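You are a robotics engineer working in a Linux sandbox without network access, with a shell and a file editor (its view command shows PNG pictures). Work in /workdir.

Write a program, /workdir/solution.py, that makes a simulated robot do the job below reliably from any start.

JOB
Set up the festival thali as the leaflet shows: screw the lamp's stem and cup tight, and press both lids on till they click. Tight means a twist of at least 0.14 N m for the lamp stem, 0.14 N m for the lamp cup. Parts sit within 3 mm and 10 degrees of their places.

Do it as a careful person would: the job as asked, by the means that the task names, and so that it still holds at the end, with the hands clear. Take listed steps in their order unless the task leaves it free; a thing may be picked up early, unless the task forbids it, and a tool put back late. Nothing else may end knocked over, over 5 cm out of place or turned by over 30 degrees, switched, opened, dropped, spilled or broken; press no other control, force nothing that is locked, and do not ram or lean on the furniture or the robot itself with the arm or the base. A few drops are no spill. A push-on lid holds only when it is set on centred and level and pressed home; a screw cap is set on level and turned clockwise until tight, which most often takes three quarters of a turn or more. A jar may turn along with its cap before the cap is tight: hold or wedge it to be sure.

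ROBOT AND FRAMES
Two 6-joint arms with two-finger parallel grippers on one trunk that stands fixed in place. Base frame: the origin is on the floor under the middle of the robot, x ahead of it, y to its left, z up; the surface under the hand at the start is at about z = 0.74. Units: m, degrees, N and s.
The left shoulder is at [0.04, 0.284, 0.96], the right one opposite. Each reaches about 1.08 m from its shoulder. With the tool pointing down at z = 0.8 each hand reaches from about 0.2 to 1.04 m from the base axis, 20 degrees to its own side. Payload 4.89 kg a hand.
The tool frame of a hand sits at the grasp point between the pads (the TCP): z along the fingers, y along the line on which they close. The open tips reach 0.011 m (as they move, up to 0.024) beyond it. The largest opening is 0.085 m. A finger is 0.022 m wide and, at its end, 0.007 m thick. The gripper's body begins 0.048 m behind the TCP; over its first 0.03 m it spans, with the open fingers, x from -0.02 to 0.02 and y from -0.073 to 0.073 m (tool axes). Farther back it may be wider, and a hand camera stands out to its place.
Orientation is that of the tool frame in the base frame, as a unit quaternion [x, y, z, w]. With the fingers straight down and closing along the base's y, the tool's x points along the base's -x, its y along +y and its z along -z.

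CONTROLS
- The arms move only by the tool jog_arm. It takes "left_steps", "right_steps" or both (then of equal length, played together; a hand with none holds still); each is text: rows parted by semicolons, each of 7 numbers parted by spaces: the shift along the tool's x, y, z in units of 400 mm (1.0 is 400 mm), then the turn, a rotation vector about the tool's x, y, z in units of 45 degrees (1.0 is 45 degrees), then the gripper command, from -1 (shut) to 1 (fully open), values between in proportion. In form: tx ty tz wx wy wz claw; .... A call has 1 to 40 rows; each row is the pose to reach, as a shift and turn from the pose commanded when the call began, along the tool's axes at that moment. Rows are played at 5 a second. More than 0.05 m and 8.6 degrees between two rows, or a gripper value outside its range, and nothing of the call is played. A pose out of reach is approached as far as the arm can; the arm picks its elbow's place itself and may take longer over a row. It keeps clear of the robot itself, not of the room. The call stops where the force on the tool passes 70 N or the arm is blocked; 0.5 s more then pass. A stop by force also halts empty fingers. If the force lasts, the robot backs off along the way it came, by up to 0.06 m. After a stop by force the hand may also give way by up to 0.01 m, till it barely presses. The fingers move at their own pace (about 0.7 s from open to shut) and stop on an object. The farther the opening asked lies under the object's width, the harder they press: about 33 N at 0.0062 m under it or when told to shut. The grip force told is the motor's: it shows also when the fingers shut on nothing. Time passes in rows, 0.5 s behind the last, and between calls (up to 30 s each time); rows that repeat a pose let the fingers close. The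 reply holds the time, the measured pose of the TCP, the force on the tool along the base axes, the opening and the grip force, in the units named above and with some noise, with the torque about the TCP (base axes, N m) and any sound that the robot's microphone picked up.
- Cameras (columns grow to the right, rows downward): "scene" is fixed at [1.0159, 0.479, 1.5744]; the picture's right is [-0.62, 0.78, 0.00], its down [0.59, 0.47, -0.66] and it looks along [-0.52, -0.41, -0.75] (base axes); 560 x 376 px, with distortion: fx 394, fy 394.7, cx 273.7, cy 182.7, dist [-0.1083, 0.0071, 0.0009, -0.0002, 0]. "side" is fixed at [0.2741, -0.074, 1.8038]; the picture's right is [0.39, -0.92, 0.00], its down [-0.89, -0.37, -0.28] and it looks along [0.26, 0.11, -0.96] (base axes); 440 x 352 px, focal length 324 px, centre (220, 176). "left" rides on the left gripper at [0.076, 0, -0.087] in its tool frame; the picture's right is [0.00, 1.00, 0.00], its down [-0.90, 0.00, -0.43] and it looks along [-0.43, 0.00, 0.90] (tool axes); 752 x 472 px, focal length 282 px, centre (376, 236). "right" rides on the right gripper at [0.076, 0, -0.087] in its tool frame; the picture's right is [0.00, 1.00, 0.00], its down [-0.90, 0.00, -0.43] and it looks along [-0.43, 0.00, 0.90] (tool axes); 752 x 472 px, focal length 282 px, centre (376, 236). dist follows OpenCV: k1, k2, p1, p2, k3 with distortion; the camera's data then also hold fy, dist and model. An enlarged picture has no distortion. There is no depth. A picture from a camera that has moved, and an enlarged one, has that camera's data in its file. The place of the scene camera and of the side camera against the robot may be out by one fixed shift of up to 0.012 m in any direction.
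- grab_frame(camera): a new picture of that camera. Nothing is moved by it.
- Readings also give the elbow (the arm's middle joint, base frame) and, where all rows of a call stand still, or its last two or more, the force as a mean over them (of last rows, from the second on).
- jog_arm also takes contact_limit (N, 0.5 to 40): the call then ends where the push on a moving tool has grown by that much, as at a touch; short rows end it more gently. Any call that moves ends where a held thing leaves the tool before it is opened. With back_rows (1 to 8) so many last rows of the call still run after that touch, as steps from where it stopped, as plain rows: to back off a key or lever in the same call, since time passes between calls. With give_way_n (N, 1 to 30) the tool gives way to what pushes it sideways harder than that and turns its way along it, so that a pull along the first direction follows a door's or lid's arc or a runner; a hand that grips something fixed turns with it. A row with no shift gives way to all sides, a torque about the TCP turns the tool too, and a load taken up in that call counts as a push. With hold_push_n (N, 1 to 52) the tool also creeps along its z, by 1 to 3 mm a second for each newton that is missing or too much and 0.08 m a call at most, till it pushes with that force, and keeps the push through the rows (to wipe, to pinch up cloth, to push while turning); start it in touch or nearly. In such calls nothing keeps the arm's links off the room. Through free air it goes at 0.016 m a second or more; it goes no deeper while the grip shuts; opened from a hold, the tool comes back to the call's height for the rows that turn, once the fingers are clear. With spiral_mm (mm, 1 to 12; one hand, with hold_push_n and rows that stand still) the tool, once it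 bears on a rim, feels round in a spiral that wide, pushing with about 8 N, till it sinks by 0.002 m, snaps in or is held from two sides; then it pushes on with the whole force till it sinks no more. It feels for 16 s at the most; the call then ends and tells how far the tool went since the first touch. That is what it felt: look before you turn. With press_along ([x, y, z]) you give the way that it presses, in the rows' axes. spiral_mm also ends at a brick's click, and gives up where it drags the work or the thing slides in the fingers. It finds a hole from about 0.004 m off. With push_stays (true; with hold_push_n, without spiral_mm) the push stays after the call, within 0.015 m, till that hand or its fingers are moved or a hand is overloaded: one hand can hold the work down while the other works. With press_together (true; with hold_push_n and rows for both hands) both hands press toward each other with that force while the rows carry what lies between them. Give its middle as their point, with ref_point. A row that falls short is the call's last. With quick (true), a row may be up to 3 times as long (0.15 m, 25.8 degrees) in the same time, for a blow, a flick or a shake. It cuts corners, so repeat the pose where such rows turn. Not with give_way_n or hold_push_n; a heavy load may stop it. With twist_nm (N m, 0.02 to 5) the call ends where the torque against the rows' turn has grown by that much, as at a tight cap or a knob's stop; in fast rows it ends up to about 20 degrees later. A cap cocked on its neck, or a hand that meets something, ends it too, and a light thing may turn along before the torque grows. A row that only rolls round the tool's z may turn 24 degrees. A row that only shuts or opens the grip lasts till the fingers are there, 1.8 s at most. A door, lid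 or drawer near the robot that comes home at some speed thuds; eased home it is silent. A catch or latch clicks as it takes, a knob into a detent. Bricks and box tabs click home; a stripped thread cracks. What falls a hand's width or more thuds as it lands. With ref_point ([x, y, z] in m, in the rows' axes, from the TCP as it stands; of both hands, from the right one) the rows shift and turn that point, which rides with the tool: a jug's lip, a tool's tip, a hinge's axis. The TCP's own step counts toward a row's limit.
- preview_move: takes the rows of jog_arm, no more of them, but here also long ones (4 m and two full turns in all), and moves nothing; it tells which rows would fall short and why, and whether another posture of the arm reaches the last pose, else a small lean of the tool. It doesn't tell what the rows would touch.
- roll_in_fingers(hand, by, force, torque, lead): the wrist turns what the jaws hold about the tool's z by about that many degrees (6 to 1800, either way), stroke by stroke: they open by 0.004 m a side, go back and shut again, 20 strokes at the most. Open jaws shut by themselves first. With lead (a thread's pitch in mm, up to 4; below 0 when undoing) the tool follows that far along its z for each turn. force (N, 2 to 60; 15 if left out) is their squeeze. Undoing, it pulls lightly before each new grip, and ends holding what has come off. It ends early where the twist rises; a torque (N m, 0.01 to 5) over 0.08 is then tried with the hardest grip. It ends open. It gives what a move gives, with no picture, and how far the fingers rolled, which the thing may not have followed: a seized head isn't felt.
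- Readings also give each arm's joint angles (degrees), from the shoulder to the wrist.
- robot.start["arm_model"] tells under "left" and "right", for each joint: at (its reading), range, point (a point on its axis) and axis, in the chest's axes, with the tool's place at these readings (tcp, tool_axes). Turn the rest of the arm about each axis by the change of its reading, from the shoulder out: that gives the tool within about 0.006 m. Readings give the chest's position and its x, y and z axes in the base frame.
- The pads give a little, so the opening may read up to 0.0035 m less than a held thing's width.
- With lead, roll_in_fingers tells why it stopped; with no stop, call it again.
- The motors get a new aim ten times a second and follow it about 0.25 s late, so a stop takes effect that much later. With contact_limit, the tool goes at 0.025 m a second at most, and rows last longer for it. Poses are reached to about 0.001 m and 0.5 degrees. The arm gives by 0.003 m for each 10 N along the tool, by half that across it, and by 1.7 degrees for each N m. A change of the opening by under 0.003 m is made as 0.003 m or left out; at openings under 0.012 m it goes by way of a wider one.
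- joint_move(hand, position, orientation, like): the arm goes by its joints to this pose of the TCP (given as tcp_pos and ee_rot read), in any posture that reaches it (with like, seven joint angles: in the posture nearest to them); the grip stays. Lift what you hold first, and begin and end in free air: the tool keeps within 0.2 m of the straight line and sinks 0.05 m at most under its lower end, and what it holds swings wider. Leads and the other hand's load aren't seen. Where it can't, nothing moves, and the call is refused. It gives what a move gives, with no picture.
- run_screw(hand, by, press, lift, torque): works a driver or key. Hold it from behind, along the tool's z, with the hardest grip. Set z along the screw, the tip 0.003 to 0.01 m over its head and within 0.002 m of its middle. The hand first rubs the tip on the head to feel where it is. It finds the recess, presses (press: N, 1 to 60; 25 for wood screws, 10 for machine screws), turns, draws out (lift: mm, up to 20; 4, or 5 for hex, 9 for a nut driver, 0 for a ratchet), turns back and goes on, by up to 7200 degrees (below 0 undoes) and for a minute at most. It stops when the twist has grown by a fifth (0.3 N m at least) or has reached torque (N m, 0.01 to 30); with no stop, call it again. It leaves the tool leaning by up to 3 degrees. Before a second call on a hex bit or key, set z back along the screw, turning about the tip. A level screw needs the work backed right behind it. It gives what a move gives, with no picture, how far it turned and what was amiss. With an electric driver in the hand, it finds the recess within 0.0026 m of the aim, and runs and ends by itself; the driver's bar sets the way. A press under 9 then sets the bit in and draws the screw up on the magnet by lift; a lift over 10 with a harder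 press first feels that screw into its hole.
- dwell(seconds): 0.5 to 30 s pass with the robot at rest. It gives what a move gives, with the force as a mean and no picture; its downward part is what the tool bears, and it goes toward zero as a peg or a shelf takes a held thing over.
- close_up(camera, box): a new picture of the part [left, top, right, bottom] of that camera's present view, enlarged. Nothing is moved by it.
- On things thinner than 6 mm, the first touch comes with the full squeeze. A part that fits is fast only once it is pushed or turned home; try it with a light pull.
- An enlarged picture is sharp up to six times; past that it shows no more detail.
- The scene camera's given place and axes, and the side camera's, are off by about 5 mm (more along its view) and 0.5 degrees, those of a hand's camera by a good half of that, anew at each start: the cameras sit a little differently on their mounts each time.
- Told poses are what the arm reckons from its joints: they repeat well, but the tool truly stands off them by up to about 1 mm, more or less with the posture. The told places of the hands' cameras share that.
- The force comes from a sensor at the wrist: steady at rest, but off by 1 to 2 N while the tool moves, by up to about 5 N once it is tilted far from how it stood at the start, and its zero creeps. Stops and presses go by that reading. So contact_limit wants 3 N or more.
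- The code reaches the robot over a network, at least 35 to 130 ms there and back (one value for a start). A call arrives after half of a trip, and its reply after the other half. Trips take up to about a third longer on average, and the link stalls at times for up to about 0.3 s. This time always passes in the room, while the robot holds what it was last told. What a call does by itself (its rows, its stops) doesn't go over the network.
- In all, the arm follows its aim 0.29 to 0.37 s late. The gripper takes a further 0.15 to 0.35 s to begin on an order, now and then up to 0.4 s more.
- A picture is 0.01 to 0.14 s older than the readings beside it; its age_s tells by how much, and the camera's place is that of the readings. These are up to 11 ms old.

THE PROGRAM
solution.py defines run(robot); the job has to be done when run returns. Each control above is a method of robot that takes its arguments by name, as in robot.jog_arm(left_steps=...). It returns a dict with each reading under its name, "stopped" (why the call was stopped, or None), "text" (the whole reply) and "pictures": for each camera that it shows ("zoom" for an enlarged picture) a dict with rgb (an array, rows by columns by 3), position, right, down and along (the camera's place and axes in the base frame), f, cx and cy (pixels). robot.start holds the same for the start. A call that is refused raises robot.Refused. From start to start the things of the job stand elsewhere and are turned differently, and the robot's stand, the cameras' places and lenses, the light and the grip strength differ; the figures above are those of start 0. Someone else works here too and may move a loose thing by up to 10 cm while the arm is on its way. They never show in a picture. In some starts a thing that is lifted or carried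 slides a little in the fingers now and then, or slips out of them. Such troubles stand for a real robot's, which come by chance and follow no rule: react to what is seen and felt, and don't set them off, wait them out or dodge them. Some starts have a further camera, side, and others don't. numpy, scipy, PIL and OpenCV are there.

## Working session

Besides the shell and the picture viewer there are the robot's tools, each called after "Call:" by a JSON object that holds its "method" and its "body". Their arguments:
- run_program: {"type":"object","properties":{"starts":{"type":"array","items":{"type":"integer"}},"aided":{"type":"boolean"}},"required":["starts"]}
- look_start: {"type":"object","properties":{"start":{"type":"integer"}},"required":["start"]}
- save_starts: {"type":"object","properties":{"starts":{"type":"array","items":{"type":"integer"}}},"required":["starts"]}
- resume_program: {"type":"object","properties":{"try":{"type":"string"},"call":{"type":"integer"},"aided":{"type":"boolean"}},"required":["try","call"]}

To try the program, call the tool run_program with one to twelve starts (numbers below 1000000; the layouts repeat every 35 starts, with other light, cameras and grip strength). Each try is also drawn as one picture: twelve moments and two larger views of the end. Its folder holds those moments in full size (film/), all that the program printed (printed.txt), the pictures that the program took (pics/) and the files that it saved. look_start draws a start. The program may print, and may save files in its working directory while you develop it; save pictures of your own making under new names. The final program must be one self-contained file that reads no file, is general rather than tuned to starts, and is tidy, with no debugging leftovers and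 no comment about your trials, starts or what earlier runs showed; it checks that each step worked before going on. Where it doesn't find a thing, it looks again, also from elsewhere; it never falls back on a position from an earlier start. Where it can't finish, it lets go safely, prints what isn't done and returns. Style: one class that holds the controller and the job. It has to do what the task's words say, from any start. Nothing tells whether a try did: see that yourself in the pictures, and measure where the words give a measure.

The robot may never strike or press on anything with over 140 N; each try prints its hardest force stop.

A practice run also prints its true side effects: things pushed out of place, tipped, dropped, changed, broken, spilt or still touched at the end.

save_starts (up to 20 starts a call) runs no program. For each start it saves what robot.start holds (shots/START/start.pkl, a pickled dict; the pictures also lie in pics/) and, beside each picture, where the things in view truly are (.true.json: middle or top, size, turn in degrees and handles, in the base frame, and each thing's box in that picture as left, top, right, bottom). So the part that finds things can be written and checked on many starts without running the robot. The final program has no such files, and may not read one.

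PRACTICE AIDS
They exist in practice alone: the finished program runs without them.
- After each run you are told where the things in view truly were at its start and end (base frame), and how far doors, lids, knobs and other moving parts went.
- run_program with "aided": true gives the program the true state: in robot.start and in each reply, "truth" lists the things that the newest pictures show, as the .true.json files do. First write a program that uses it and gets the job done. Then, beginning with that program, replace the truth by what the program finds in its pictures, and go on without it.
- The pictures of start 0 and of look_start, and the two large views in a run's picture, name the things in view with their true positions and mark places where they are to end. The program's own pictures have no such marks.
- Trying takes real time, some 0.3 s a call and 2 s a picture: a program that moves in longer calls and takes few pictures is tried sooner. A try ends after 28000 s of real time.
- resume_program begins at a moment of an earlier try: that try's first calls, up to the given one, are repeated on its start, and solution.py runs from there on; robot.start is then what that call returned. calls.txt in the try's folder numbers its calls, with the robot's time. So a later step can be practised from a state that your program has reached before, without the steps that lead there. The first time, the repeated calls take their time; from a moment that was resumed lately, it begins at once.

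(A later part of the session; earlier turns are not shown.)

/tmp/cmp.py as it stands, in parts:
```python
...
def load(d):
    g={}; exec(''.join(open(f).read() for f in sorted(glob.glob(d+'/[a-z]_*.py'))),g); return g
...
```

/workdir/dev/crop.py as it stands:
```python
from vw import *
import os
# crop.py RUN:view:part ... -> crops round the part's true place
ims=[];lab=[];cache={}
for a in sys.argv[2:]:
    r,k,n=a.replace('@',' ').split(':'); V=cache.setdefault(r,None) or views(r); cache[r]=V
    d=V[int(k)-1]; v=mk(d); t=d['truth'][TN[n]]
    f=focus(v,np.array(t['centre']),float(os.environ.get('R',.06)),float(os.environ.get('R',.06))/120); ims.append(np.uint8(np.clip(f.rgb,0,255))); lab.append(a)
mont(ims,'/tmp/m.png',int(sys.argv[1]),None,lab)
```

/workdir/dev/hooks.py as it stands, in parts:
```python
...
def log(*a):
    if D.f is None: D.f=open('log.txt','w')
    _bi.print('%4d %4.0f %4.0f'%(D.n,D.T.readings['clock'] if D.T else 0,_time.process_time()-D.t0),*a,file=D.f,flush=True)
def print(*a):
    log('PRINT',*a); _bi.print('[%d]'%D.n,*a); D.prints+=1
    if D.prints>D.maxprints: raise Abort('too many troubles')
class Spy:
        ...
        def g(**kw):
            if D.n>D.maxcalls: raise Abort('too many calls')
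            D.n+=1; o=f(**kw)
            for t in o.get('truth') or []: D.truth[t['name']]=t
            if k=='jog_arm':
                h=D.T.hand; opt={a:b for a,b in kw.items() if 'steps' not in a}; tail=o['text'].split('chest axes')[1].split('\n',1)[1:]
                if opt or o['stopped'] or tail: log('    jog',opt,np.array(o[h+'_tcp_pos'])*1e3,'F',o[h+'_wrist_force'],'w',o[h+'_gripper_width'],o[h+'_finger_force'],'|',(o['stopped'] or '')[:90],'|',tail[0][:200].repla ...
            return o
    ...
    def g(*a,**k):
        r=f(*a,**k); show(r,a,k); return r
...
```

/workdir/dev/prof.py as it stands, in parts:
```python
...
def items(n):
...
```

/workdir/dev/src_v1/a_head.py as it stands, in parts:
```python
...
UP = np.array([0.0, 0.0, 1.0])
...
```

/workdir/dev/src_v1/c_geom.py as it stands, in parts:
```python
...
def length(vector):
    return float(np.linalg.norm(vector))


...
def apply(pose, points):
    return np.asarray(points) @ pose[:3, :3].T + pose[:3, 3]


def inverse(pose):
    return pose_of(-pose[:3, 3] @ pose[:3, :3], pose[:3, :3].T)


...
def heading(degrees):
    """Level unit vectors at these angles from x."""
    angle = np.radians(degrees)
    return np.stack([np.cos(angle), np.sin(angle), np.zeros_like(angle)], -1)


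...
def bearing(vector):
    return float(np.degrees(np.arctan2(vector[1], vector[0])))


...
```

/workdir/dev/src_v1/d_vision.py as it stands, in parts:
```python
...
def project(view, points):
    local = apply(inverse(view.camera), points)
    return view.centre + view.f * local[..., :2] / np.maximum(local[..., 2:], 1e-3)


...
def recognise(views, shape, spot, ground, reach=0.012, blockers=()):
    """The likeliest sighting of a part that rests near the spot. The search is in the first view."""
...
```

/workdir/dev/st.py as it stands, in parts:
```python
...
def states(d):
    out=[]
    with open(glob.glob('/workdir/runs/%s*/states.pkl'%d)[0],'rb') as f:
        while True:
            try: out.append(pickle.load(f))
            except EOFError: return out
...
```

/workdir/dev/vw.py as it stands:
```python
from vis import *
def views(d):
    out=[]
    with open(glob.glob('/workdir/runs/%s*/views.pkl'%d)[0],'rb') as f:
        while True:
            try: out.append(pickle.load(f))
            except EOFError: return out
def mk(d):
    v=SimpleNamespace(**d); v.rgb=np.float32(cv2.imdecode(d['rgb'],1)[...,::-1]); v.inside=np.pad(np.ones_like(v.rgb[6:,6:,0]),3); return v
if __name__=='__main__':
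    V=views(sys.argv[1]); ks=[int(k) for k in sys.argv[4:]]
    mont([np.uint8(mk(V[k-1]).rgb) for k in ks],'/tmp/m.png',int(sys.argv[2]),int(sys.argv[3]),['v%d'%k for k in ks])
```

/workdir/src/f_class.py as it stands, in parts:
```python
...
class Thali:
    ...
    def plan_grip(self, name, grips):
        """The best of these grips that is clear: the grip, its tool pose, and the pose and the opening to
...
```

```bash
cd /workdir && grep -E " rec .* sure " runs/035_start36/log.txt | awk '$1<400' | cut -c1-150; cat > /tmp/ls.py <<'EOF'
import sys; sys.path.insert(0,'/workdir/dev')
from vw import *
V=views(sys.argv[1])
for k in sys.argv[2:]:
    d=V[int(k)-1]; print(k,d['call'],{n:(p[:3,3]*1e3).round().tolist() for n,p in d['loose'].items()},list(d['seated']))
EOF
python3 /tmp/ls.py 035_start36 105 119 170
```

```text
  38   64    5     rec bowl v16 e0.70 p1.44 ev1.73 sure 6 [552.3 375.9 759.7] tilt 28 err [-0.7 -0.1  0.7] true tilt 29
  38   64    6     rec laddoo v16 e0.43 p1.36 ev0.13 sure 6 [562.7 376.4 765.8] tilt 150 err [-120.3  767.4   -1.2] true tilt 0
  39   64    8     rec crown v17 e0.75 p1.81 ev1.93 sure 4 [442.3 245.2 771.1] tilt 0 err [0.3 3.2 0.1] true tilt 0
  40   64    9     rec powder lid v18 e0.85 p1.63 ev1.67 sure 4 [678.5 315.8 762.5] tilt 0 err [-0.5  0.8  0.5] true tilt 0
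  41   64   11     rec rice pot v19 e0.76 p1.30 ev1.43 sure 6 [703.7 246.  761.1] tilt 16 err [-0.3  1.   1.1] true tilt 15
  41   64   11     rec powder pot v19 e0.77 p-0.94 ev0.33 sure 6 [703.7 246.  761.1] tilt 16 err [143.7 632.   -3.9] true tilt 0
  42   64   16     rec stem v20 e0.71 p1.74 ev1.48 sure 6 [529.7 245.6 764.1] tilt 100 err [-0.3  0.6  0.1] true tilt 99
  43   64   18     rec stem v21 e0.77 p0.54 ev0.55 sure 6 [398.  393.5 769.8] tilt 164 err [-132.   148.5    5.8] true tilt 99
  43   64   19     rec cup v21 e0.90 p0.46 ev1.58 sure 4 [390.3 394.7 750.1] tilt 0 err [-0.7 -0.3  0.1] true tilt 0
  43   64   19     rec rice pot v21 e0.73 p0.24 ev0.39 sure 6 [388.4 390.4 759.5] tilt 168 err [-315.6  145.4   -0.5] true tilt 15
  43   64   19     rec powder pot v21 e0.73 p0.25 ev0.39 sure 6 [388.4 390.4 759.5] tilt 168 err [-171.6  776.4   -5.5] true tilt 0
  43   64   20     rec laddoo v21 e0.53 p1.61 ev0.36 sure 6 [392.5 394.7 758.3] tilt 141 err [-290.5  785.7   -8.7] true tilt 0
  43   64   20     rec rice lid v21 e0.58 p0.50 ev0.63 sure 4 [390.1 395.3 753.5] tilt 0 err [-74.9 779.3  -8.5] true tilt 0
  43   64   20     rec powder lid v21 e0.58 p0.50 ev0.63 sure 4 [390.1 395.3 753.5] tilt 0 err [-288.9   80.3   -8.5] true tilt 0
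  43   64   21     rec bell v21 e0.58 p0.54 ev0.59 sure 4 [390.1 395.8 778.6] tilt 0 err [-103.9  610.8   -8.4] true tilt 0
  43   64   21     rec tea light v21 e0.71 p1.81 ev1.26 sure 4 [389.5 395.  748.5] tilt 0 err [ 45.5 562.    0.5] true tilt 0
  47   64   26     rec rice pot v25 e0.76 p1.24 ev1.41 sure 6 [703.7 246.  761.1] tilt 16 err [-0.3  1.   1.1] true tilt 15
  47   64   26     rec powder pot v25 e0.76 p-0.94 ev0.30 sure 6 [703.7 246.  761.1] tilt 16 err [143.7 632.   -3.9] true tilt 0
  53   95   32     rec rice pot v29 e0.78 p-0.42 ev0.86 sure 4 [ 559.3 -385.2  765.9] tilt 0 err [-144.7 -630.2    5.9] true tilt 15
  53   95   32     rec powder pot v29 e0.79 p1.59 ev1.81 sure 4 [ 559.3 -385.3  765.9] tilt 0 err [-0.7  0.7  0.9] true tilt 0
  53   95   33     rec powder lid v29 e0.60 p0.37 ev0.21 sure 6 [ 558.7 -385.4  763. ] tilt 172 err [-120.3 -700.4    1. ] true tilt 0
  53   95   34     rec tea light v29 e0.76 p-0.68 ev0.03 sure 6 [ 562.9 -384.4  764.2] tilt 23 err [ 218.9 -217.4   16.2] true tilt 0
  54   95   38     rec bell v30 e0.82 p1.76 ev1.70 sure 4 [ 492.9 -214.5  787.3] tilt 0 err [-1.1  0.5  0.3] true tilt 0
  55   95   38     rec rice pot v31 e0.69 p1.07 ev0.65 sure 6 [ 462.3 -388.4  768.6] tilt 166 err [-241.7 -633.4    8.6] true tilt 15
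  55   95   38     rec rice lid v31 e0.82 p1.58 ev1.56 sure 4 [ 464.8 -383.6  762.4] tilt 0 err [-0.2  0.4  0.4] true tilt 0
  56   95   40     rec urn v32 e0.79 p1.64 ev2.61 sure 4 [ 652.7 -240.1  778.4] tilt 0 err [-1.3  0.9  0.4] true tilt 0
  57   95   42     rec laddoo v33 e0.83 p1.59 ev1.19 sure 4 [ 682.3 -389.6  767.5] tilt 0 err [-0.7  1.4  0.5] true tilt 0
  57   95   44     rec coconut v33 e0.91 p-1.32 ev0.35 sure 6 [ 680.9 -390.4  769.4] tilt 45 err [151.9  98.6   3.4] true tilt 0
  58   95   45     rec coconut v34 e0.94 p1.81 ev1.45 sure 4 [ 529.2 -488.4  766.9] tilt 0 err [0.2 0.6 0.9] true tilt 0
  59   95   47     rec laddoo v35 e0.54 p1.66 ev0.38 sure 6 [ 342.1 -168.8  758.1] tilt 144 err [-340.9  222.2   -8.9] true tilt 0
  59   95   48     rec tea light v35 e0.78 p1.30 ev1.30 sure 4 [ 342.8 -167.4  748.5] tilt 0 err [-1.2 -0.4  0.5] true tilt 0
  59   95   50     rec coconut v35 e0.63 p0.47 ev0.15 sure 6 [ 345.4 -173.2  768. ] tilt 36 err [-183.6  315.8    2. ] true tilt 0
  61   95   52     rec bell v37 e0.82 p1.76 ev1.70 sure 4 [ 493.  -214.6  787.3] tilt 0 err [-1.   0.4  0.3] true tilt 0
  73  130   55     rec stem v45 e0.64 p1.72 ev1.21 sure 6 [529.3 245.7 764.4] tilt 100 err [-0.7  0.7  0.4] true tilt 99
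 100  174   58     rec stem v50 e0.68 p1.59 ev1.37 sure 4 [564.7 249.4 779.4] tilt 0 err [-0.3  0.4  0.4] true tilt 0
 139  231   64     rec bell v65 e0.80 p1.76 ev1.66 sure 4 [ 492.8 -214.6  787.8] tilt 0 err [-1.2  0.4  0.8] true tilt 0
 151  244   74     rec stem v75 e0.56 p0.97 ev0.72 sure 6 [425.2  25.4 773.1] tilt 89 err [ 0.2 -0.6  0.1] true tilt 90
 151  244   78     rec stem v75 e0.55 p0.93 ev0.69 sure 6 [425.2  25.4 773.1] tilt 89 err [ 0.2 -0.6  0.1] true tilt 90
 156  286  120     rec stem v77 e0.72 p1.51 ev1.36 sure 6 [425.3  25.7 773. ] tilt 90 err [ 0.3 -0.3 -0. ] true tilt 90
 170  312  122     rec stem v81 e0.71 p1.51 ev1.32 sure 6 [425.3  25.8 773.4] tilt 90 err [ 0.3 -0.2  0.4] true tilt 90
 184  338  124     rec stem v85 e0.67 p1.51 ev1.20 sure 6 [425.4  25.6 773.4] tilt 90 err [ 0.4 -0.4  0.4] true tilt 90
 194  354  125     rec cup v88 e0.71 p0.55 ev1.15 sure 4 [389.5 394.9 750.2] tilt 0 err [-1.5 -0.1  0.2] true tilt 0
 194  354  126     rec powder pot v88 e0.62 p0.22 ev0.13 sure 6 [386.  394.  761.1] tilt 158 err [-174.   780.    -3.9] true tilt 0
 194  354  126     rec laddoo v88 e0.53 p0.59 ev0.45 sure 4 [390.2 393.8 758.6] tilt 0 err [-292.8  784.8   -8.4] true tilt 0
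 194  354  127     rec tea light v88 e0.76 p1.76 ev1.43 sure 4 [389.7 394.8 748.6] tilt 0 err [ 45.7 561.8   0.6] true tilt 0
 201  367  131     rec stem v93 e0.71 p1.51 ev1.33 sure 6 [425.4  25.7 773.1] tilt 90 err [ 0.4 -0.3  0.1] true tilt 90
 212  385  133     rec cup v96 e0.72 p0.65 ev0.98 sure 4 [389.1 395.  750.2] tilt 0 err [-1.9  0.   0.2] true tilt 0
 212  385  133     rec rice pot v96 e0.68 p0.20 ev0.26 sure 6 [387.1 393.8 759. ] tilt 170 err [-316.9  148.8   -1. ] true tilt 15
 212  385  134     rec powder pot v96 e0.68 p0.22 ev0.26 sure 6 [387.1 393.8 759. ] tilt 170 err [-172.9  779.8   -6. ] true tilt 0
 212  385  134     rec laddoo v96 e0.67 p1.55 ev0.56 sure 6 [387.4 395.3 758.3] tilt 136 err [-295.6  786.3   -8.7] true tilt 0
 212  385  134     rec rice lid v96 e0.55 p0.50 ev0.40 sure 4 [390.1 396.2 753.6] tilt 0 err [-74.9 780.2  -8.4] true tilt 0
 212  385  134     rec powder lid v96 e0.55 p0.50 ev0.40 sure 4 [390.1 396.2 753.6] tilt 0 err [-288.9   81.2   -8.4] true tilt 0
 212  385  135     rec tea light v96 e0.77 p1.77 ev1.44 sure 4 [389.4 395.  748.6] tilt 0 err [ 45.4 562.    0.6] true tilt 0
 212  385  137     rec coconut v96 e0.54 p0.50 ev0.44 sure 4 [388.9 391.8 767. ] tilt 0 err [-140.1  880.8    1. ] true tilt 0
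 217  398  139     rec stem v99 e0.72 p1.49 ev1.35 sure 6 [425.3  25.8 772.8] tilt 90 err [ 0.3 -0.2 -0.2] true tilt 90
 243  440  141     rec stem v104 e0.68 p1.53 ev1.35 sure 4 [403.8 149.4 779.5] tilt 0 err [-0.2  0.4  0.5] true tilt 0
 323  595  144     rec stem v110 e0.62 p1.52 ev1.27 sure 4 [449.3 -29.4 784.9] tilt 0 err [-0.7  0.6  0.9] true tilt 0
 326  600  145     rec cup v112 e0.91 p0.35 ev1.39 sure 4 [390.1 395.  750.2] tilt 0 err [-0.9 -0.   0.2] true tilt 0
 326  600  146     rec rice pot v112 e0.70 p0.40 ev0.37 sure 6 [389.8 397.4 760.8] tilt 164 err [-315.2  152.4    0.8] true tilt 15
 326  600  146     rec powder pot v112 e0.69 p0.39 ev0.36 sure 6 [391.7 392.7 758.7] tilt 172 err [-168.3  778.7   -6.3] true tilt 0
 326  600  146     rec laddoo v112 e0.54 p1.62 ev0.38 sure 6 [392.3 395.  758.5] tilt 140 err [-290.7  786.    -8.5] true tilt 0
 326  600  148     rec tea light v112 e0.70 p1.81 ev1.23 sure 4 [390.8 395.5 748.6] tilt 0 err [ 46.8 562.5   0.6] true tilt 0
 335  610  152     rec laddoo v119 e0.53 p1.66 ev0.36 sure 6 [ 342.1 -168.8  758.4] tilt 145 err [-340.9  222.2   -8.6] true tilt 0
 335  610  154     rec tea light v119 e0.80 p1.27 ev1.34 sure 4 [ 342.8 -167.4  748.7] tilt 0 err [-1.2 -0.4  0.7] true tilt 0
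 335  610  155     rec coconut v119 e0.63 p0.49 ev0.15 sure 6 [ 345.4 -173.3  768.3] tilt 36 err [-183.6  315.7    2.3] true tilt 0
 340  610  157     rec bell v124 e0.80 p1.77 ev1.65 sure 4 [ 492.9 -214.5  787.5] tilt 0 err [-1.1  0.5  0.5] true tilt 0
 346  610  159     rec tea light v130 e0.37 p1.76 ev0.19 sure 6 [ 775.6 -725.5  761.2] tilt 66 err [ 431.6 -558.5   13.2] true tilt 0
 366  681  198     rec cup v142 e0.53 p0.82 ev0.35 sure 6 [ 508.8 -182.2  778.9] tilt 55 err [ 117.8 -577.2   28.9] true tilt 0
 366  681  200     rec bell v142 e0.47 p1.39 ev0.33 sure 6 [ 490.1 -209.8  790.8] tilt 13 err [-3.9  5.2  3.8] true tilt 0
 367  681  201     rec cup v143 e0.53 p0.69 ev0.34 sure 6 [ 527.8 -184.1  778.3] tilt 54 err [ 136.8 -579.1   28.3] true tilt 0
 374  681  204     rec cup v150 e0.53 p0.76 ev0.37 sure 6 [ 526.2 -184.3  778.7] tilt 54 err [ 135.2 -579.3   28.7] true tilt 0
 374  681  206     rec bell v150 e0.45 p1.48 ev0.21 sure 6 [ 503.  -230.   792.1] tilt 25 err [  9.  -15.    5.1] true tilt 0
 382  700  208     rec laddoo v155 e0.55 p1.64 ev0.39 sure 6 [ 342.2 -169.   758.1] tilt 144 err [-340.8  222.    -8.9] true tilt 0
 382  700  210     rec tea light v155 e0.75 p1.29 ev1.26 sure 4 [ 342.9 -167.6  748.5] tilt 0 err [-1.1 -0.6  0.5] true tilt 0
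 382  700  211     rec coconut v155 e0.62 p0.49 ev0.13 sure 6 [ 345.5 -173.4  768. ] tilt 37 err [-183.5  315.6    2. ] true tilt 0
 390  700  214     rec bell v163 e0.81 p1.77 ev1.68 sure 4 [ 493.  -214.7  787.3] tilt 0 err [-1.   0.3  0.3] true tilt 0
 394  700  217     rec tea light v167 e0.37 p1.77 ev0.19 sure 6 [ 781.4 -726.2  760.9] tilt 114 err [ 437.4 -559.2   12.9] true tilt 0
 399  716  219     rec cup v170 e0.90 p0.38 ev1.35 sure 4 [390.3 394.9 749.9] tilt 0 err [-0.7 -0.1 -0.1] true tilt 0
 399  716  219     rec rice pot v170 e0.77 p0.33 ev0.45 sure 6 [389.6 394.9 758.4] tilt 173 err [-315.4  149.9   -1.6] true tilt 15
 399  716  220     rec powder pot v170 e0.77 p0.34 ev0.45 sure 6 [389.6 394.9 758.4] tilt 173 err [-170.4  780.9   -6.6] true tilt 0
 399  716  220     rec laddoo v170 e0.54 p1.61 ev0.39 sure 6 [392.5 395.  758.3] tilt 139 err [-290.5  786.    -8.7] true tilt 0
 399  716  221     rec bell v170 e0.68 p0.51 ev0.30 sure 6 [399.7 388.4 777.8] tilt 166 err [-94.3 603.4  -9.2] true tilt 0
 399  716  221     rec tea light v170 e0.70 p1.81 ev1.23 sure 4 [391.  395.4 748.4] tilt 0 err [ 47.  562.4   0.4] true tilt 0
105 248 {'crown': [442.0, 245.0, 750.0], 'bowl': [552.0, 371.0, 750.0], 'powder lid': [679.0, 316.0, 749.0], 'rice pot': [699.0, 246.0, 746.0], 'bell': [493.0, -215.0, 749.0], 'urn': [653.0, -240.0, 750.0], 'powder pot': [559.0, -385.0, 750.0], 'rice lid': [465.0, -384.0, 749.0], 'coconut': [529.0, -488.0, 740.0], 'tea light': [389.0, 395.0, 741.0], 'laddoo': [682.0, -390.0, 749.0], 'stem': [404.0, 149.0, 750.0]} []
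119 335 {'crown': [442.0, 245.0, 750.0], 'bowl': [552.0, 371.0, 750.0], 'powder lid': [679.0, 316.0, 749.0], 'rice pot': [699.0, 246.0, 746.0], 'bell': [493.0, -215.0, 749.0], 'urn': [653.0, -240.0, 750.0], 'powder pot': [559.0, -385.0, 750.0], 'rice lid': [465.0, -384.0, 749.0], 'coconut': [529.0, -488.0, 740.0], 'tea light': [389.0, 395.0, 741.0], 'laddoo': [682.0, -390.0, 749.0]} ['stem']
170 399 {'crown': [442.0, 245.0, 750.0], 'bowl': [552.0, 371.0, 750.0], 'powder lid': [679.0, 316.0, 749.0], 'rice pot': [699.0, 246.0, 746.0], 'bell': [493.0, -215.0, 749.0], 'urn': [653.0, -240.0, 750.0], 'powder pot': [559.0, -385.0, 750.0], 'rice lid': [465.0, -384.0, 749.0], 'coconut': [529.0, -488.0, 740.0], 'tea light': [389.0, 395.0, 741.0], 'laddoo': [682.0, -390.0, 749.0]} ['stem']
```

```bash
cd /workdir
cd dev; ./lg 035_start36 152 232 | grep -v " rec \|search\|install\|inspect" | head -30; echo; ./lg 035_start42 430 500 | grep -v " rec .*UNSURE\|search\|install\|inspect" | grep -v "rec \(cup\|bell\|urn\|crown\|coco\|tea\|powder\|lad\|rice lid\)" | head -40
```

```text
156 grip None
156 grip lean 40 slope 0.00 w 27.7 open 46 twist 26 phi 50 rest 0
161 fol stem v78 e0.58 p1.69 ev0.99 sure 3 [425.2 26.1 772.8] tilt 90 err [ 0.2 0.1 -0.2] tt 90
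162 jog {cl: 5} [423.2 29.2 788.4] F [-0.6, 1.4, -0.5] w 0.046 0.0 | TOUCH
162 PRINT stem: the fingers met something
170 grip None
170 grip lean 50 slope 0.00 w 27.7 open 46 twist 25 phi 40 rest 0
175 fol stem v82 e0.52 p1.71 ev0.74 sure 6 [425.4 25.5 772.9] tilt 90 err [ 0.4 -0.5 -0.1] tt 90
176 jog {cl: 5} [418.1 36.1 786.5] F [-1.5, 2.1, -2.1] w 0.046 0.5 | TOUCH
176 PRINT stem: the fingers met something
184 grip None
184 grip lean 40 slope 0.00 w 27.7 open 46 twist 26 phi 50 rest 0
188 fol stem v86 e0.57 p1.68 ev0.92 sure 3 [425.6 25.6 772.6] tilt 90 err [ 0.6 -0.4 -0.4] tt 90
189 jog {cl: 5} [421.8 31.6 788.4] F [-0.5, 1.8, -1.6] w 0.046 0.0 | TOUCH
189 PRINT stem: the fingers met something
201 grip None
201 grip lean 50 slope 0.00 w 27.7 open 46 twist 25 phi 40 rest 0
206 fol stem v94 e0.54 p1.70 ev0.82 sure 3 [425.7 25.5 772.6] tilt 90 err [ 0.7 -0.5 -0.4] tt 90
207 jog {cl: 5} [421.4 32.3 787.4] F [-1.2, 1.3, -1.5] w 0.046 0.0 | TOUCH
207 PRINT stem: the fingers met something
217 grip None
217 grip lean 50 slope 0.00 w 27.7 open 46 twist 25 phi 40 rest 0
222 fol stem v100 e0.50 p1.73 ev0.73 sure 3 [425.5 26. 772.9] tilt 90 err [ 0.5 -0. -0.1] tt 90
223 jog {cl: 5} [417.8 37.6 787.8] F [-1.7, 1.6, -1.4] w 0.046 0.0 | | 
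228 fol stem v101 e0.62 p1.72 ev0.82 sure 6 [425.7 25.6 772.7] tilt 90 err [-0.3 0.6 -0.3] tt 90
228 held [-17.3 1. 44. ] lean 40.3 bias -0.3
228 set_aside left
229 jog {cl: 13.683515499833227} [409.6 53.4 822. ] F [-1.1, 1.0, -3.5] w 0.0276 32.0 | | 
230 jog {cl: 13.683515499833227} [407.7 84.7 827.9] F [0.3, -0.8, -1.7] w 0.0276 31.4 | | 
231 jog {cl: 13.683515499833227} [413.4 117.4 819.1] F [-1.1, -0.6, -0.8] w 0.0276 31.7 | | 

430 jog {cl: 6.5059457330517} [625.2 151.2 808.8] F [0.4, -0.8, -0.4] w 0.0396 36.2 | | 
430 INJECT rice pot [ -4.7 130.9 23.3]
432 jog {} [624.7 149.6 814.5] F [0.1, -2.3, 1.8] w 0.0248 1.0 | the held thing left the tool; the commanded pose is now the | the held thing left the tool; the commanded
433 PRINT rice pot: it slipped out of the fingers
435 audit left
439 plate [633.5 20.3 753.7] yaw -0.39 tilt 0.00 s0.52
439 fol bowl v117 e0.51 p1.48 ev1.25 sure 6 [675.8 -54.4 765.6] tilt 1 err [-0.2 -0.4 0.6] tt 0
439 fol cup v117 e0.61 p1.50 ev1.22 sure 6 [548.2 21.7 813.3] tilt 4 err [ 1.2 0.7 -2.7] tt 0
460 plate [633.4 20.7 753.2] yaw -0.24 tilt 0.00 s0.69
460 rec rice pot v133 e0.49 p0.95 ev0.51 sure 6 [639.1 143.9 776.3] tilt 29 err [ 0.1 -1.1 -0.7] tt 28
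460 rec rice pot v133 e0.49 p0.95 ev0.51 sure 6 [639.1 143.9 776.2] tilt 29 err [ 0.1 -1.1 -0.8] tt 28
460 rec rice pot v133 e0.47 p0.95 ev0.46 sure 6 [639.1 143.9 776.3] tilt 29 err [ 0.1 -1.1 -0.7] tt 28
460 fol rice pot v133 e0.27 p-1.75 ev-1.20 UNSURE 3 [590.3 -54.6 767.8] tilt 0 err [ -48.7 -199.6 -9.2] tt 28
465 rec rice pot v135 e0.73 p1.39 ev1.31 sure 6 [639.5 144.1 776.2] tilt 27 err [ 0.5 -0.9 -0.8] tt 28
465 grip lean 27 slope 0.00 w 39.6 open 58 twist 69 phi 0 rest None
471 fol rice pot v136 e0.75 p1.34 ev1.31 sure 6 [639.4 144.7 776.4] tilt 28 err [ 0.4 -0.3 -0.6] tt 28
472 jog {cl: 5} [639.6 136.6 791.6] F [0.2, -0.9, 0.4] w 0.058 0.0 | | 
477 fol rice pot v137 e0.71 p1.25 ev1.16 sure 6 [639.4 144.7 776.7] tilt 28 err [ 0.4 -0.3 -0.3] tt 28
477 held [ 0.7 -0.1 33.1] lean 0.4 bias 0.5
478 plate [632.7 22. 753.9] yaw -0.75 tilt 0.00 s0.16
478 PRINT rice pot: the plate is not where it was
480 fol rice pot v139 e0.72 p1.27 ev1.23 sure 3 [639.4 144.7 791.8] tilt 28 err [ 0.4 -0.3 -0.2] tt 28
480 held [ 0.8 -0.2 32.9] lean 0.4 bias 0.5
480 set_aside left
481 jog {cl: 7.744763391179141} [654.6 156.3 811.6] F [0.4, -0.5, 0.1] w 0.04 35.8 | | 
482 jog {cl: 7.744763391179141} [674.1 179.9 808.1] F [0.1, -1.4, -0.3] w 0.04 36.4 | | 
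483 jog {cl: 7.744763391179141} [693.1 205. 798.1] F [0.3, -1.4, -0.8] w 0.04 36.0 | | 
484 jog {cl: 7.744763391179141} [705.2 219.6 795.8] F [-0.1, -1.3, -0.2] w 0.04 36.1 | | 
485 fol rice pot v140 e0.70 p1.10 ev1.10 sure 3 [704.2 219.6 778.6] tilt 0 err [ 0.2 -0.4 -1.4] tt 1
485 held [ 0.7 -0.2 33.7] lean 0.4 bias 0.5
486 put_down_here left
487 jog {cl: 4} [705.3 219.5 789.8] F [0.7, -1.4, -0.4] w 0.04 35.8 | | 
488 jog {cl: 4} [705.5 219.3 781. ] F [-0.7, -1.1, 2.5] w 0.04 35.8 | | 
491 find_plate left
494 plate [632.8 20.2 754.8] yaw -0.45 tilt 0.22 s0.50
500 rec rice pot v145 e0.61 p1.37 ev1.15 sure 4 [704.5 219.5 764.9] tilt 0 err [-0.5 -0.5 -0.1] tt 0
500 grip lean 0 slope 0.00 w 39.6 open 58 twist -6 phi 0 rest None
```

```bash
cd /workdir && cat > /tmp/ev.py <<'EOF'
import glob,re,numpy as np,collections
T=collections.defaultdict(list);Fa=collections.defaultdict(list)
for f in sorted(glob.glob('/workdir/runs/02[058]_*/log.txt')):
    mode=None
    for l in open(f):
        w=l.split()
        if len(w)>3 and w[3] in('survey','inspect','confirm','search_plate','audit'): mode=w[3]
        m=re.search(r' rec (.*) v\d+ e([\d.-]+) p([\d.-]+) ev([\d.-]+) sure .* err \[(.*?)\]',l)
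        if m and mode=='survey' and float(m.group(3))>0.1:
            e=np.linalg.norm(np.array(m.group(5).split(),float))
            (T if e<8 else Fa)[m.group(1)].append(float(m.group(4)))
for k in T: print('%-11s'%k,len(T[k]),np.sort(T[k])[:4].round(2),'| false',len(Fa[k]),np.sort(Fa[k])[::-1][:6].round(2))
EOF
python3 /tmp/ev.py; sed -n '/^def plate_/,/^def board_outline/p' src/c_geom.py; grep -n "^def " src/c_geom.py | cut -d: -f2 | tr '\n' ' '
```

```text
cup         35 [1.28 1.31 1.34 1.35] | false 5 [1.38 1.01 0.53 0.33 0.32]
powder lid  38 [1.38 1.4  1.41 1.41] | false 20 [0.8  0.78 0.77 0.65 0.65 0.62]
stem        47 [1.14 1.14 1.15 1.17] | false 37 [0.85 0.75 0.65 0.63 0.63 0.61]
bowl        50 [1.72 1.78 1.97 1.99] | false 50 [0.95 0.94 0.94 0.94 0.92 0.91]
crown       37 [1.46 1.63 1.64 1.72] | false 0 []
rice pot    60 [0.87 0.9  1.01 1.02] | false 33 [0.79 0.72 0.71 0.7  0.69 0.67]
laddoo      36 [0.95 1.   1.03 1.08] | false 89 [0.78 0.74 0.7  0.68 0.67 0.67]
powder pot  37 [1.27 1.32 1.38 1.39] | false 34 [0.55 0.54 0.52 0.51 0.47 0.46]
bell        43 [0.97 1.38 1.42 1.44] | false 44 [1.31 1.02 0.86 0.86 0.85 0.84]
urn         44 [0.85 1.77 1.78 1.78] | false 0 []
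rice lid    35 [1.25 1.35 1.36 1.38] | false 17 [0.75 0.65 0.65 0.62 0.59 0.57]
coconut     37 [0.33 1.22 1.23 1.25] | false 27 [0.64 0.57 0.56 0.53 0.52 0.5 ]
tea light   33 [0.7  0.83 0.98 1.03] | false 139 [1.4  1.34 1.15 1.09 1.07 1.05]
def plate_marks(rings=False):
    """The print on the plate's floor and, if asked, the tops of its rings."""
    wires = [circle_wires(0.12 * way, 0.0022, 6) for way in heading(np.arange(0, 360, 6))]
    wires.append(circle_wires(np.zeros(3), 0.01, 24))
    petal = np.array(PETAL) * MM
    for angle, side in product(range(0, 360, 30), (-1, 1)):
        line = petal * (1, side, 1) @ turn(UP, angle).T
        wires.append(wire_rows((line[1:] + line[:-1]) / 2, unit(np.diff(line, axis=0)), UP, UP, 1.0))
    if rings:
        wires += [ring_marks(place).wires for place in range(-120, 121, 60)]
    return flat_shape(np.vstack(wires))


@lru_cache(maxsize=None)
def board_outline():
def length(vector) def unit(vector) def angle_between(a, b) def pose_of(place=(0, 0, 0), axes=np.eye(3)) def turn(axis, degrees) def swing(a, b) def apply(pose, points) def inverse(pose) def shifted(pose, by) def turned(pose, rotation, about) def tilt_of(pose) def heading(degrees) def nearest_zero(degrees, period) def bearing(vector) def wire_rows(points, tangents, face_a, face_b, clarity) def polygon_wires(corners, face, spacing) def circle_wires(middle, radius, count) def flat_shape(wires) def parse_outline(text) def turned_shape(outline, paints, spacing=0.0022) def add_leaves(shape) def shape_of(name) def hidden_by_shape(shape, points, eye) def edges_seen(shape, eye) def skin_seen(shape, eye) def ring_marks(place) def plate_marks(rings=False) def board_outline() def easel_outline() def easel_cloud() def tip_reach(opening) def hand_boxes(opening) def hidden_by_hand(points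, eye, opening) 
```

```bash
cd /workdir && python3 - <<'EOF'
import json
j=json.load(open('shots/0/pics/000_scene.true.json'))
for t in (j if isinstance(j,list) else j.get('things',j)):
    if 'plate' in t['name']: print(t)
EOF
grep -n "PLATE_RIM\|RING_HEIGHT\|RING_RADII" src/*.py | cut -c1-160; cd dev; R=0.09 python3 crop.py 3 035_start36:77:stem 035_start36:76:stem 035_start36:78:stem; sed -n '/^def ring_marks/,/^def plate_marks/p;/^def easel_cloud/,/^def hidden_by_hand/p' ../src/c_geom.py
```

```text
{'name': 'thali plate', 'centre': [0.585, 0.02, 0.757], 'size': [0.28, 0.28, 0.016], 'yaw': -90.0, 'tilt': 0, 'foot_top_z': [0.749, 0.765], 'box': [184, 168, 293, 254]}
src/b_parts.py:59:PLATE_RADIUS, PLATE_FLOOR, PLATE_RIM = 0.14, 0.005, 0.011
src/b_parts.py:60:SEAT_CIRCLE, RING_RADII, RING_HEIGHT = 0.086, (0.0207, 0.0237), 0.005
src/c_geom.py:238:    middle = SEAT_CIRCLE * heading(place) + RING_HEIGHT * UP
src/c_geom.py:239:    return flat_shape(np.vstack([circle_wires(middle, radius, 24) for radius in RING_RADII]))
src/f_class.py:235:        dish = np.interp(out, (0.124, 0.136), (PLATE_FLOOR, PLATE_RIM))
src/f_class.py:658:        mouth = max([RING_HEIGHT, *((self.seated[name][2, 3] + shape_of(name).height) for name in stack)])
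def ring_marks(place):
    """The top of a ring at this bearing on the plate."""
    middle = SEAT_CIRCLE * heading(place) + RING_HEIGHT * UP
    return flat_shape(np.vstack([circle_wires(middle, radius, 24) for radius in RING_RADII]))


@lru_cache(maxsize=None)
def plate_marks(rings=False):
def easel_cloud():
    """The tent, made a little larger than it is."""
    x, y = np.meshgrid(np.linspace(-0.5, 0.5, 101), np.linspace(-0.5, 0.5, 111))
    return np.stack([x, y, 1 - 2 * abs(x)], -1).reshape(-1, 3) * (EASEL_SIZE + 0.012)


# ------------------------------------------------------------------------------------ the hand

def tip_reach(opening):
    """How far the fingertips stand beyond the TCP."""
    return np.sqrt(0.05715 ** 2 - (opening / 2 - 0.0058) ** 2) - 0.0328


def hand_boxes(opening):
    """Low and high corners of boxes, in the tool frame, that enclose the hand. The pads come first."""
    half, tip = opening / 2 / MM, tip_reach(opening) / MM
    finger = [(11, half, half + 7, tip - 38, tip),
              (8, half + 7, half + 13, tip - 42, tip - 6.5),
              (17, half, half + 22, tip - 52, tip - 38),
              (17, half, min(half + 36, 73), tip - 68, tip - 45),
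              (19, 0, max(half + 31, 65), -96, tip - 68)]
    boxes = [((-x, min(side * a, side * b), back), (x, max(side * a, side * b), front))
             for x, a, b, back, front in finger for side in (-1, 1)]
    boxes += [((-20, -half - 5, -80), (20, half + 5, -46)), ((-40, -42, -190), (40, 42, -76)),
              ((40, -24, -126), (102, 24, -78)), ((-58, -24, -131), (-32, 24, -78)),
              ((-50, -50, -310), (50, 50, -190))]
    return np.array(boxes) * MM


def hidden_by_hand(points, eye, opening):
```

View /tmp/m.png

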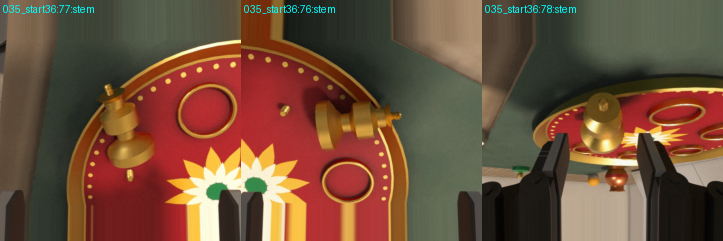

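```bash
cd /workdir && cat > /tmp/rim.py <<'EOF'
import sys; sys.path.insert(0,'/workdir/dev')
from vw import *
V=views('028_start35'); ims=[]
for k in (3,5,6,7):
    d=V[k-1]; v=mk(d); 
    st=None
    with open('/workdir/runs/028_start35/states.pkl','rb') as f: n,st=pickle.load(f)
    v.camera=v.camera@st['arms'][d['hand']].fault; P=st['plate']
    e=apply(inverse(P),v.camera[:3,3]); b=bearing(e)
    for side in (0,180):
        # unwarp on the plane z=0.011 above floor: radius along rows
        r=np.arange(0.105,0.150,0.0001); a=b+side+np.arange(-10,10,0.2)
        pts=r[:,None,None]*heading(a)[None]+0.011*UP
        px=project(v,apply(P,pts.reshape(-1,3))).reshape(len(r),len(a),2).astype(np.float32)
        im=cv2.remap(v.rgb,px[...,0],px[...,1],cv2.INTER_LINEAR)
        prof=im.mean(1); g=np.abs(np.gradient(cv2.GaussianBlur(np.log(prof+6),(1,0),0,sigmaY=3),axis=0)).sum(1)
        pk=[i for i in range(5,len(g)-5) if g[i]==g[i-5:i+6].max() and g[i]>0.015]
        el=np.degrees(np.arctan2(e[2]-.011,abs(length(e[:2])-(0.135 if side==0 else -0.135))))
        print(k,side,'elev %.0f'%el,'cam r %.3f'%length(e[:2]),[('%.1f'%(r[i]*1e3),'%.2f'%g[i]) for i in pk])
        ims.append(np.uint8(np.clip(im,0,255)))
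cv2.imwrite('/tmp/m.png',np.hstack(ims)[...,::-1])
EOF
python3 /tmp/rim.py
```

```text
3 0 elev 83 cam r 0.165 [('107.8', '0.02'), ('110.6', '0.03'), ('111.8', '0.02'), ('121.1', '0.09'), ('124.8', '0.08'), ('128.0', '0.17'), ('130.2', '0.31'), ('132.8', '0.26')]
3 180 elev 38 cam r 0.165 [('108.3', '0.09'), ('111.1', '0.13'), ('113.1', '0.04'), ('136.4', '0.17')]
5 0 elev 82 cam r 0.170 [('120.1', '0.08'), ('123.8', '0.09'), ('127.0', '0.23'), ('129.3', '0.34'), ('137.1', '0.10'), ('139.6', '0.74'), ('141.1', '0.14')]
5 180 elev 38 cam r 0.170 [('108.5', '0.08'), ('111.3', '0.09'), ('113.7', '0.13'), ('115.9', '0.02'), ('135.8', '0.02')]
6 0 elev 67 cam r 0.068 []
6 180 elev 38 cam r 0.068 [('105.6', '0.05'), ('108.9', '0.07'), ('111.6', '0.12'), ('114.0', '0.17'), ('116.0', '0.03'), ('136.3', '0.03')]
7 0 elev 66 cam r 0.064 []
7 180 elev 38 cam r 0.064 [('108.4', '0.11'), ('110.9', '0.17'), ('113.3', '0.02'), ('136.4', '0.16')]
```

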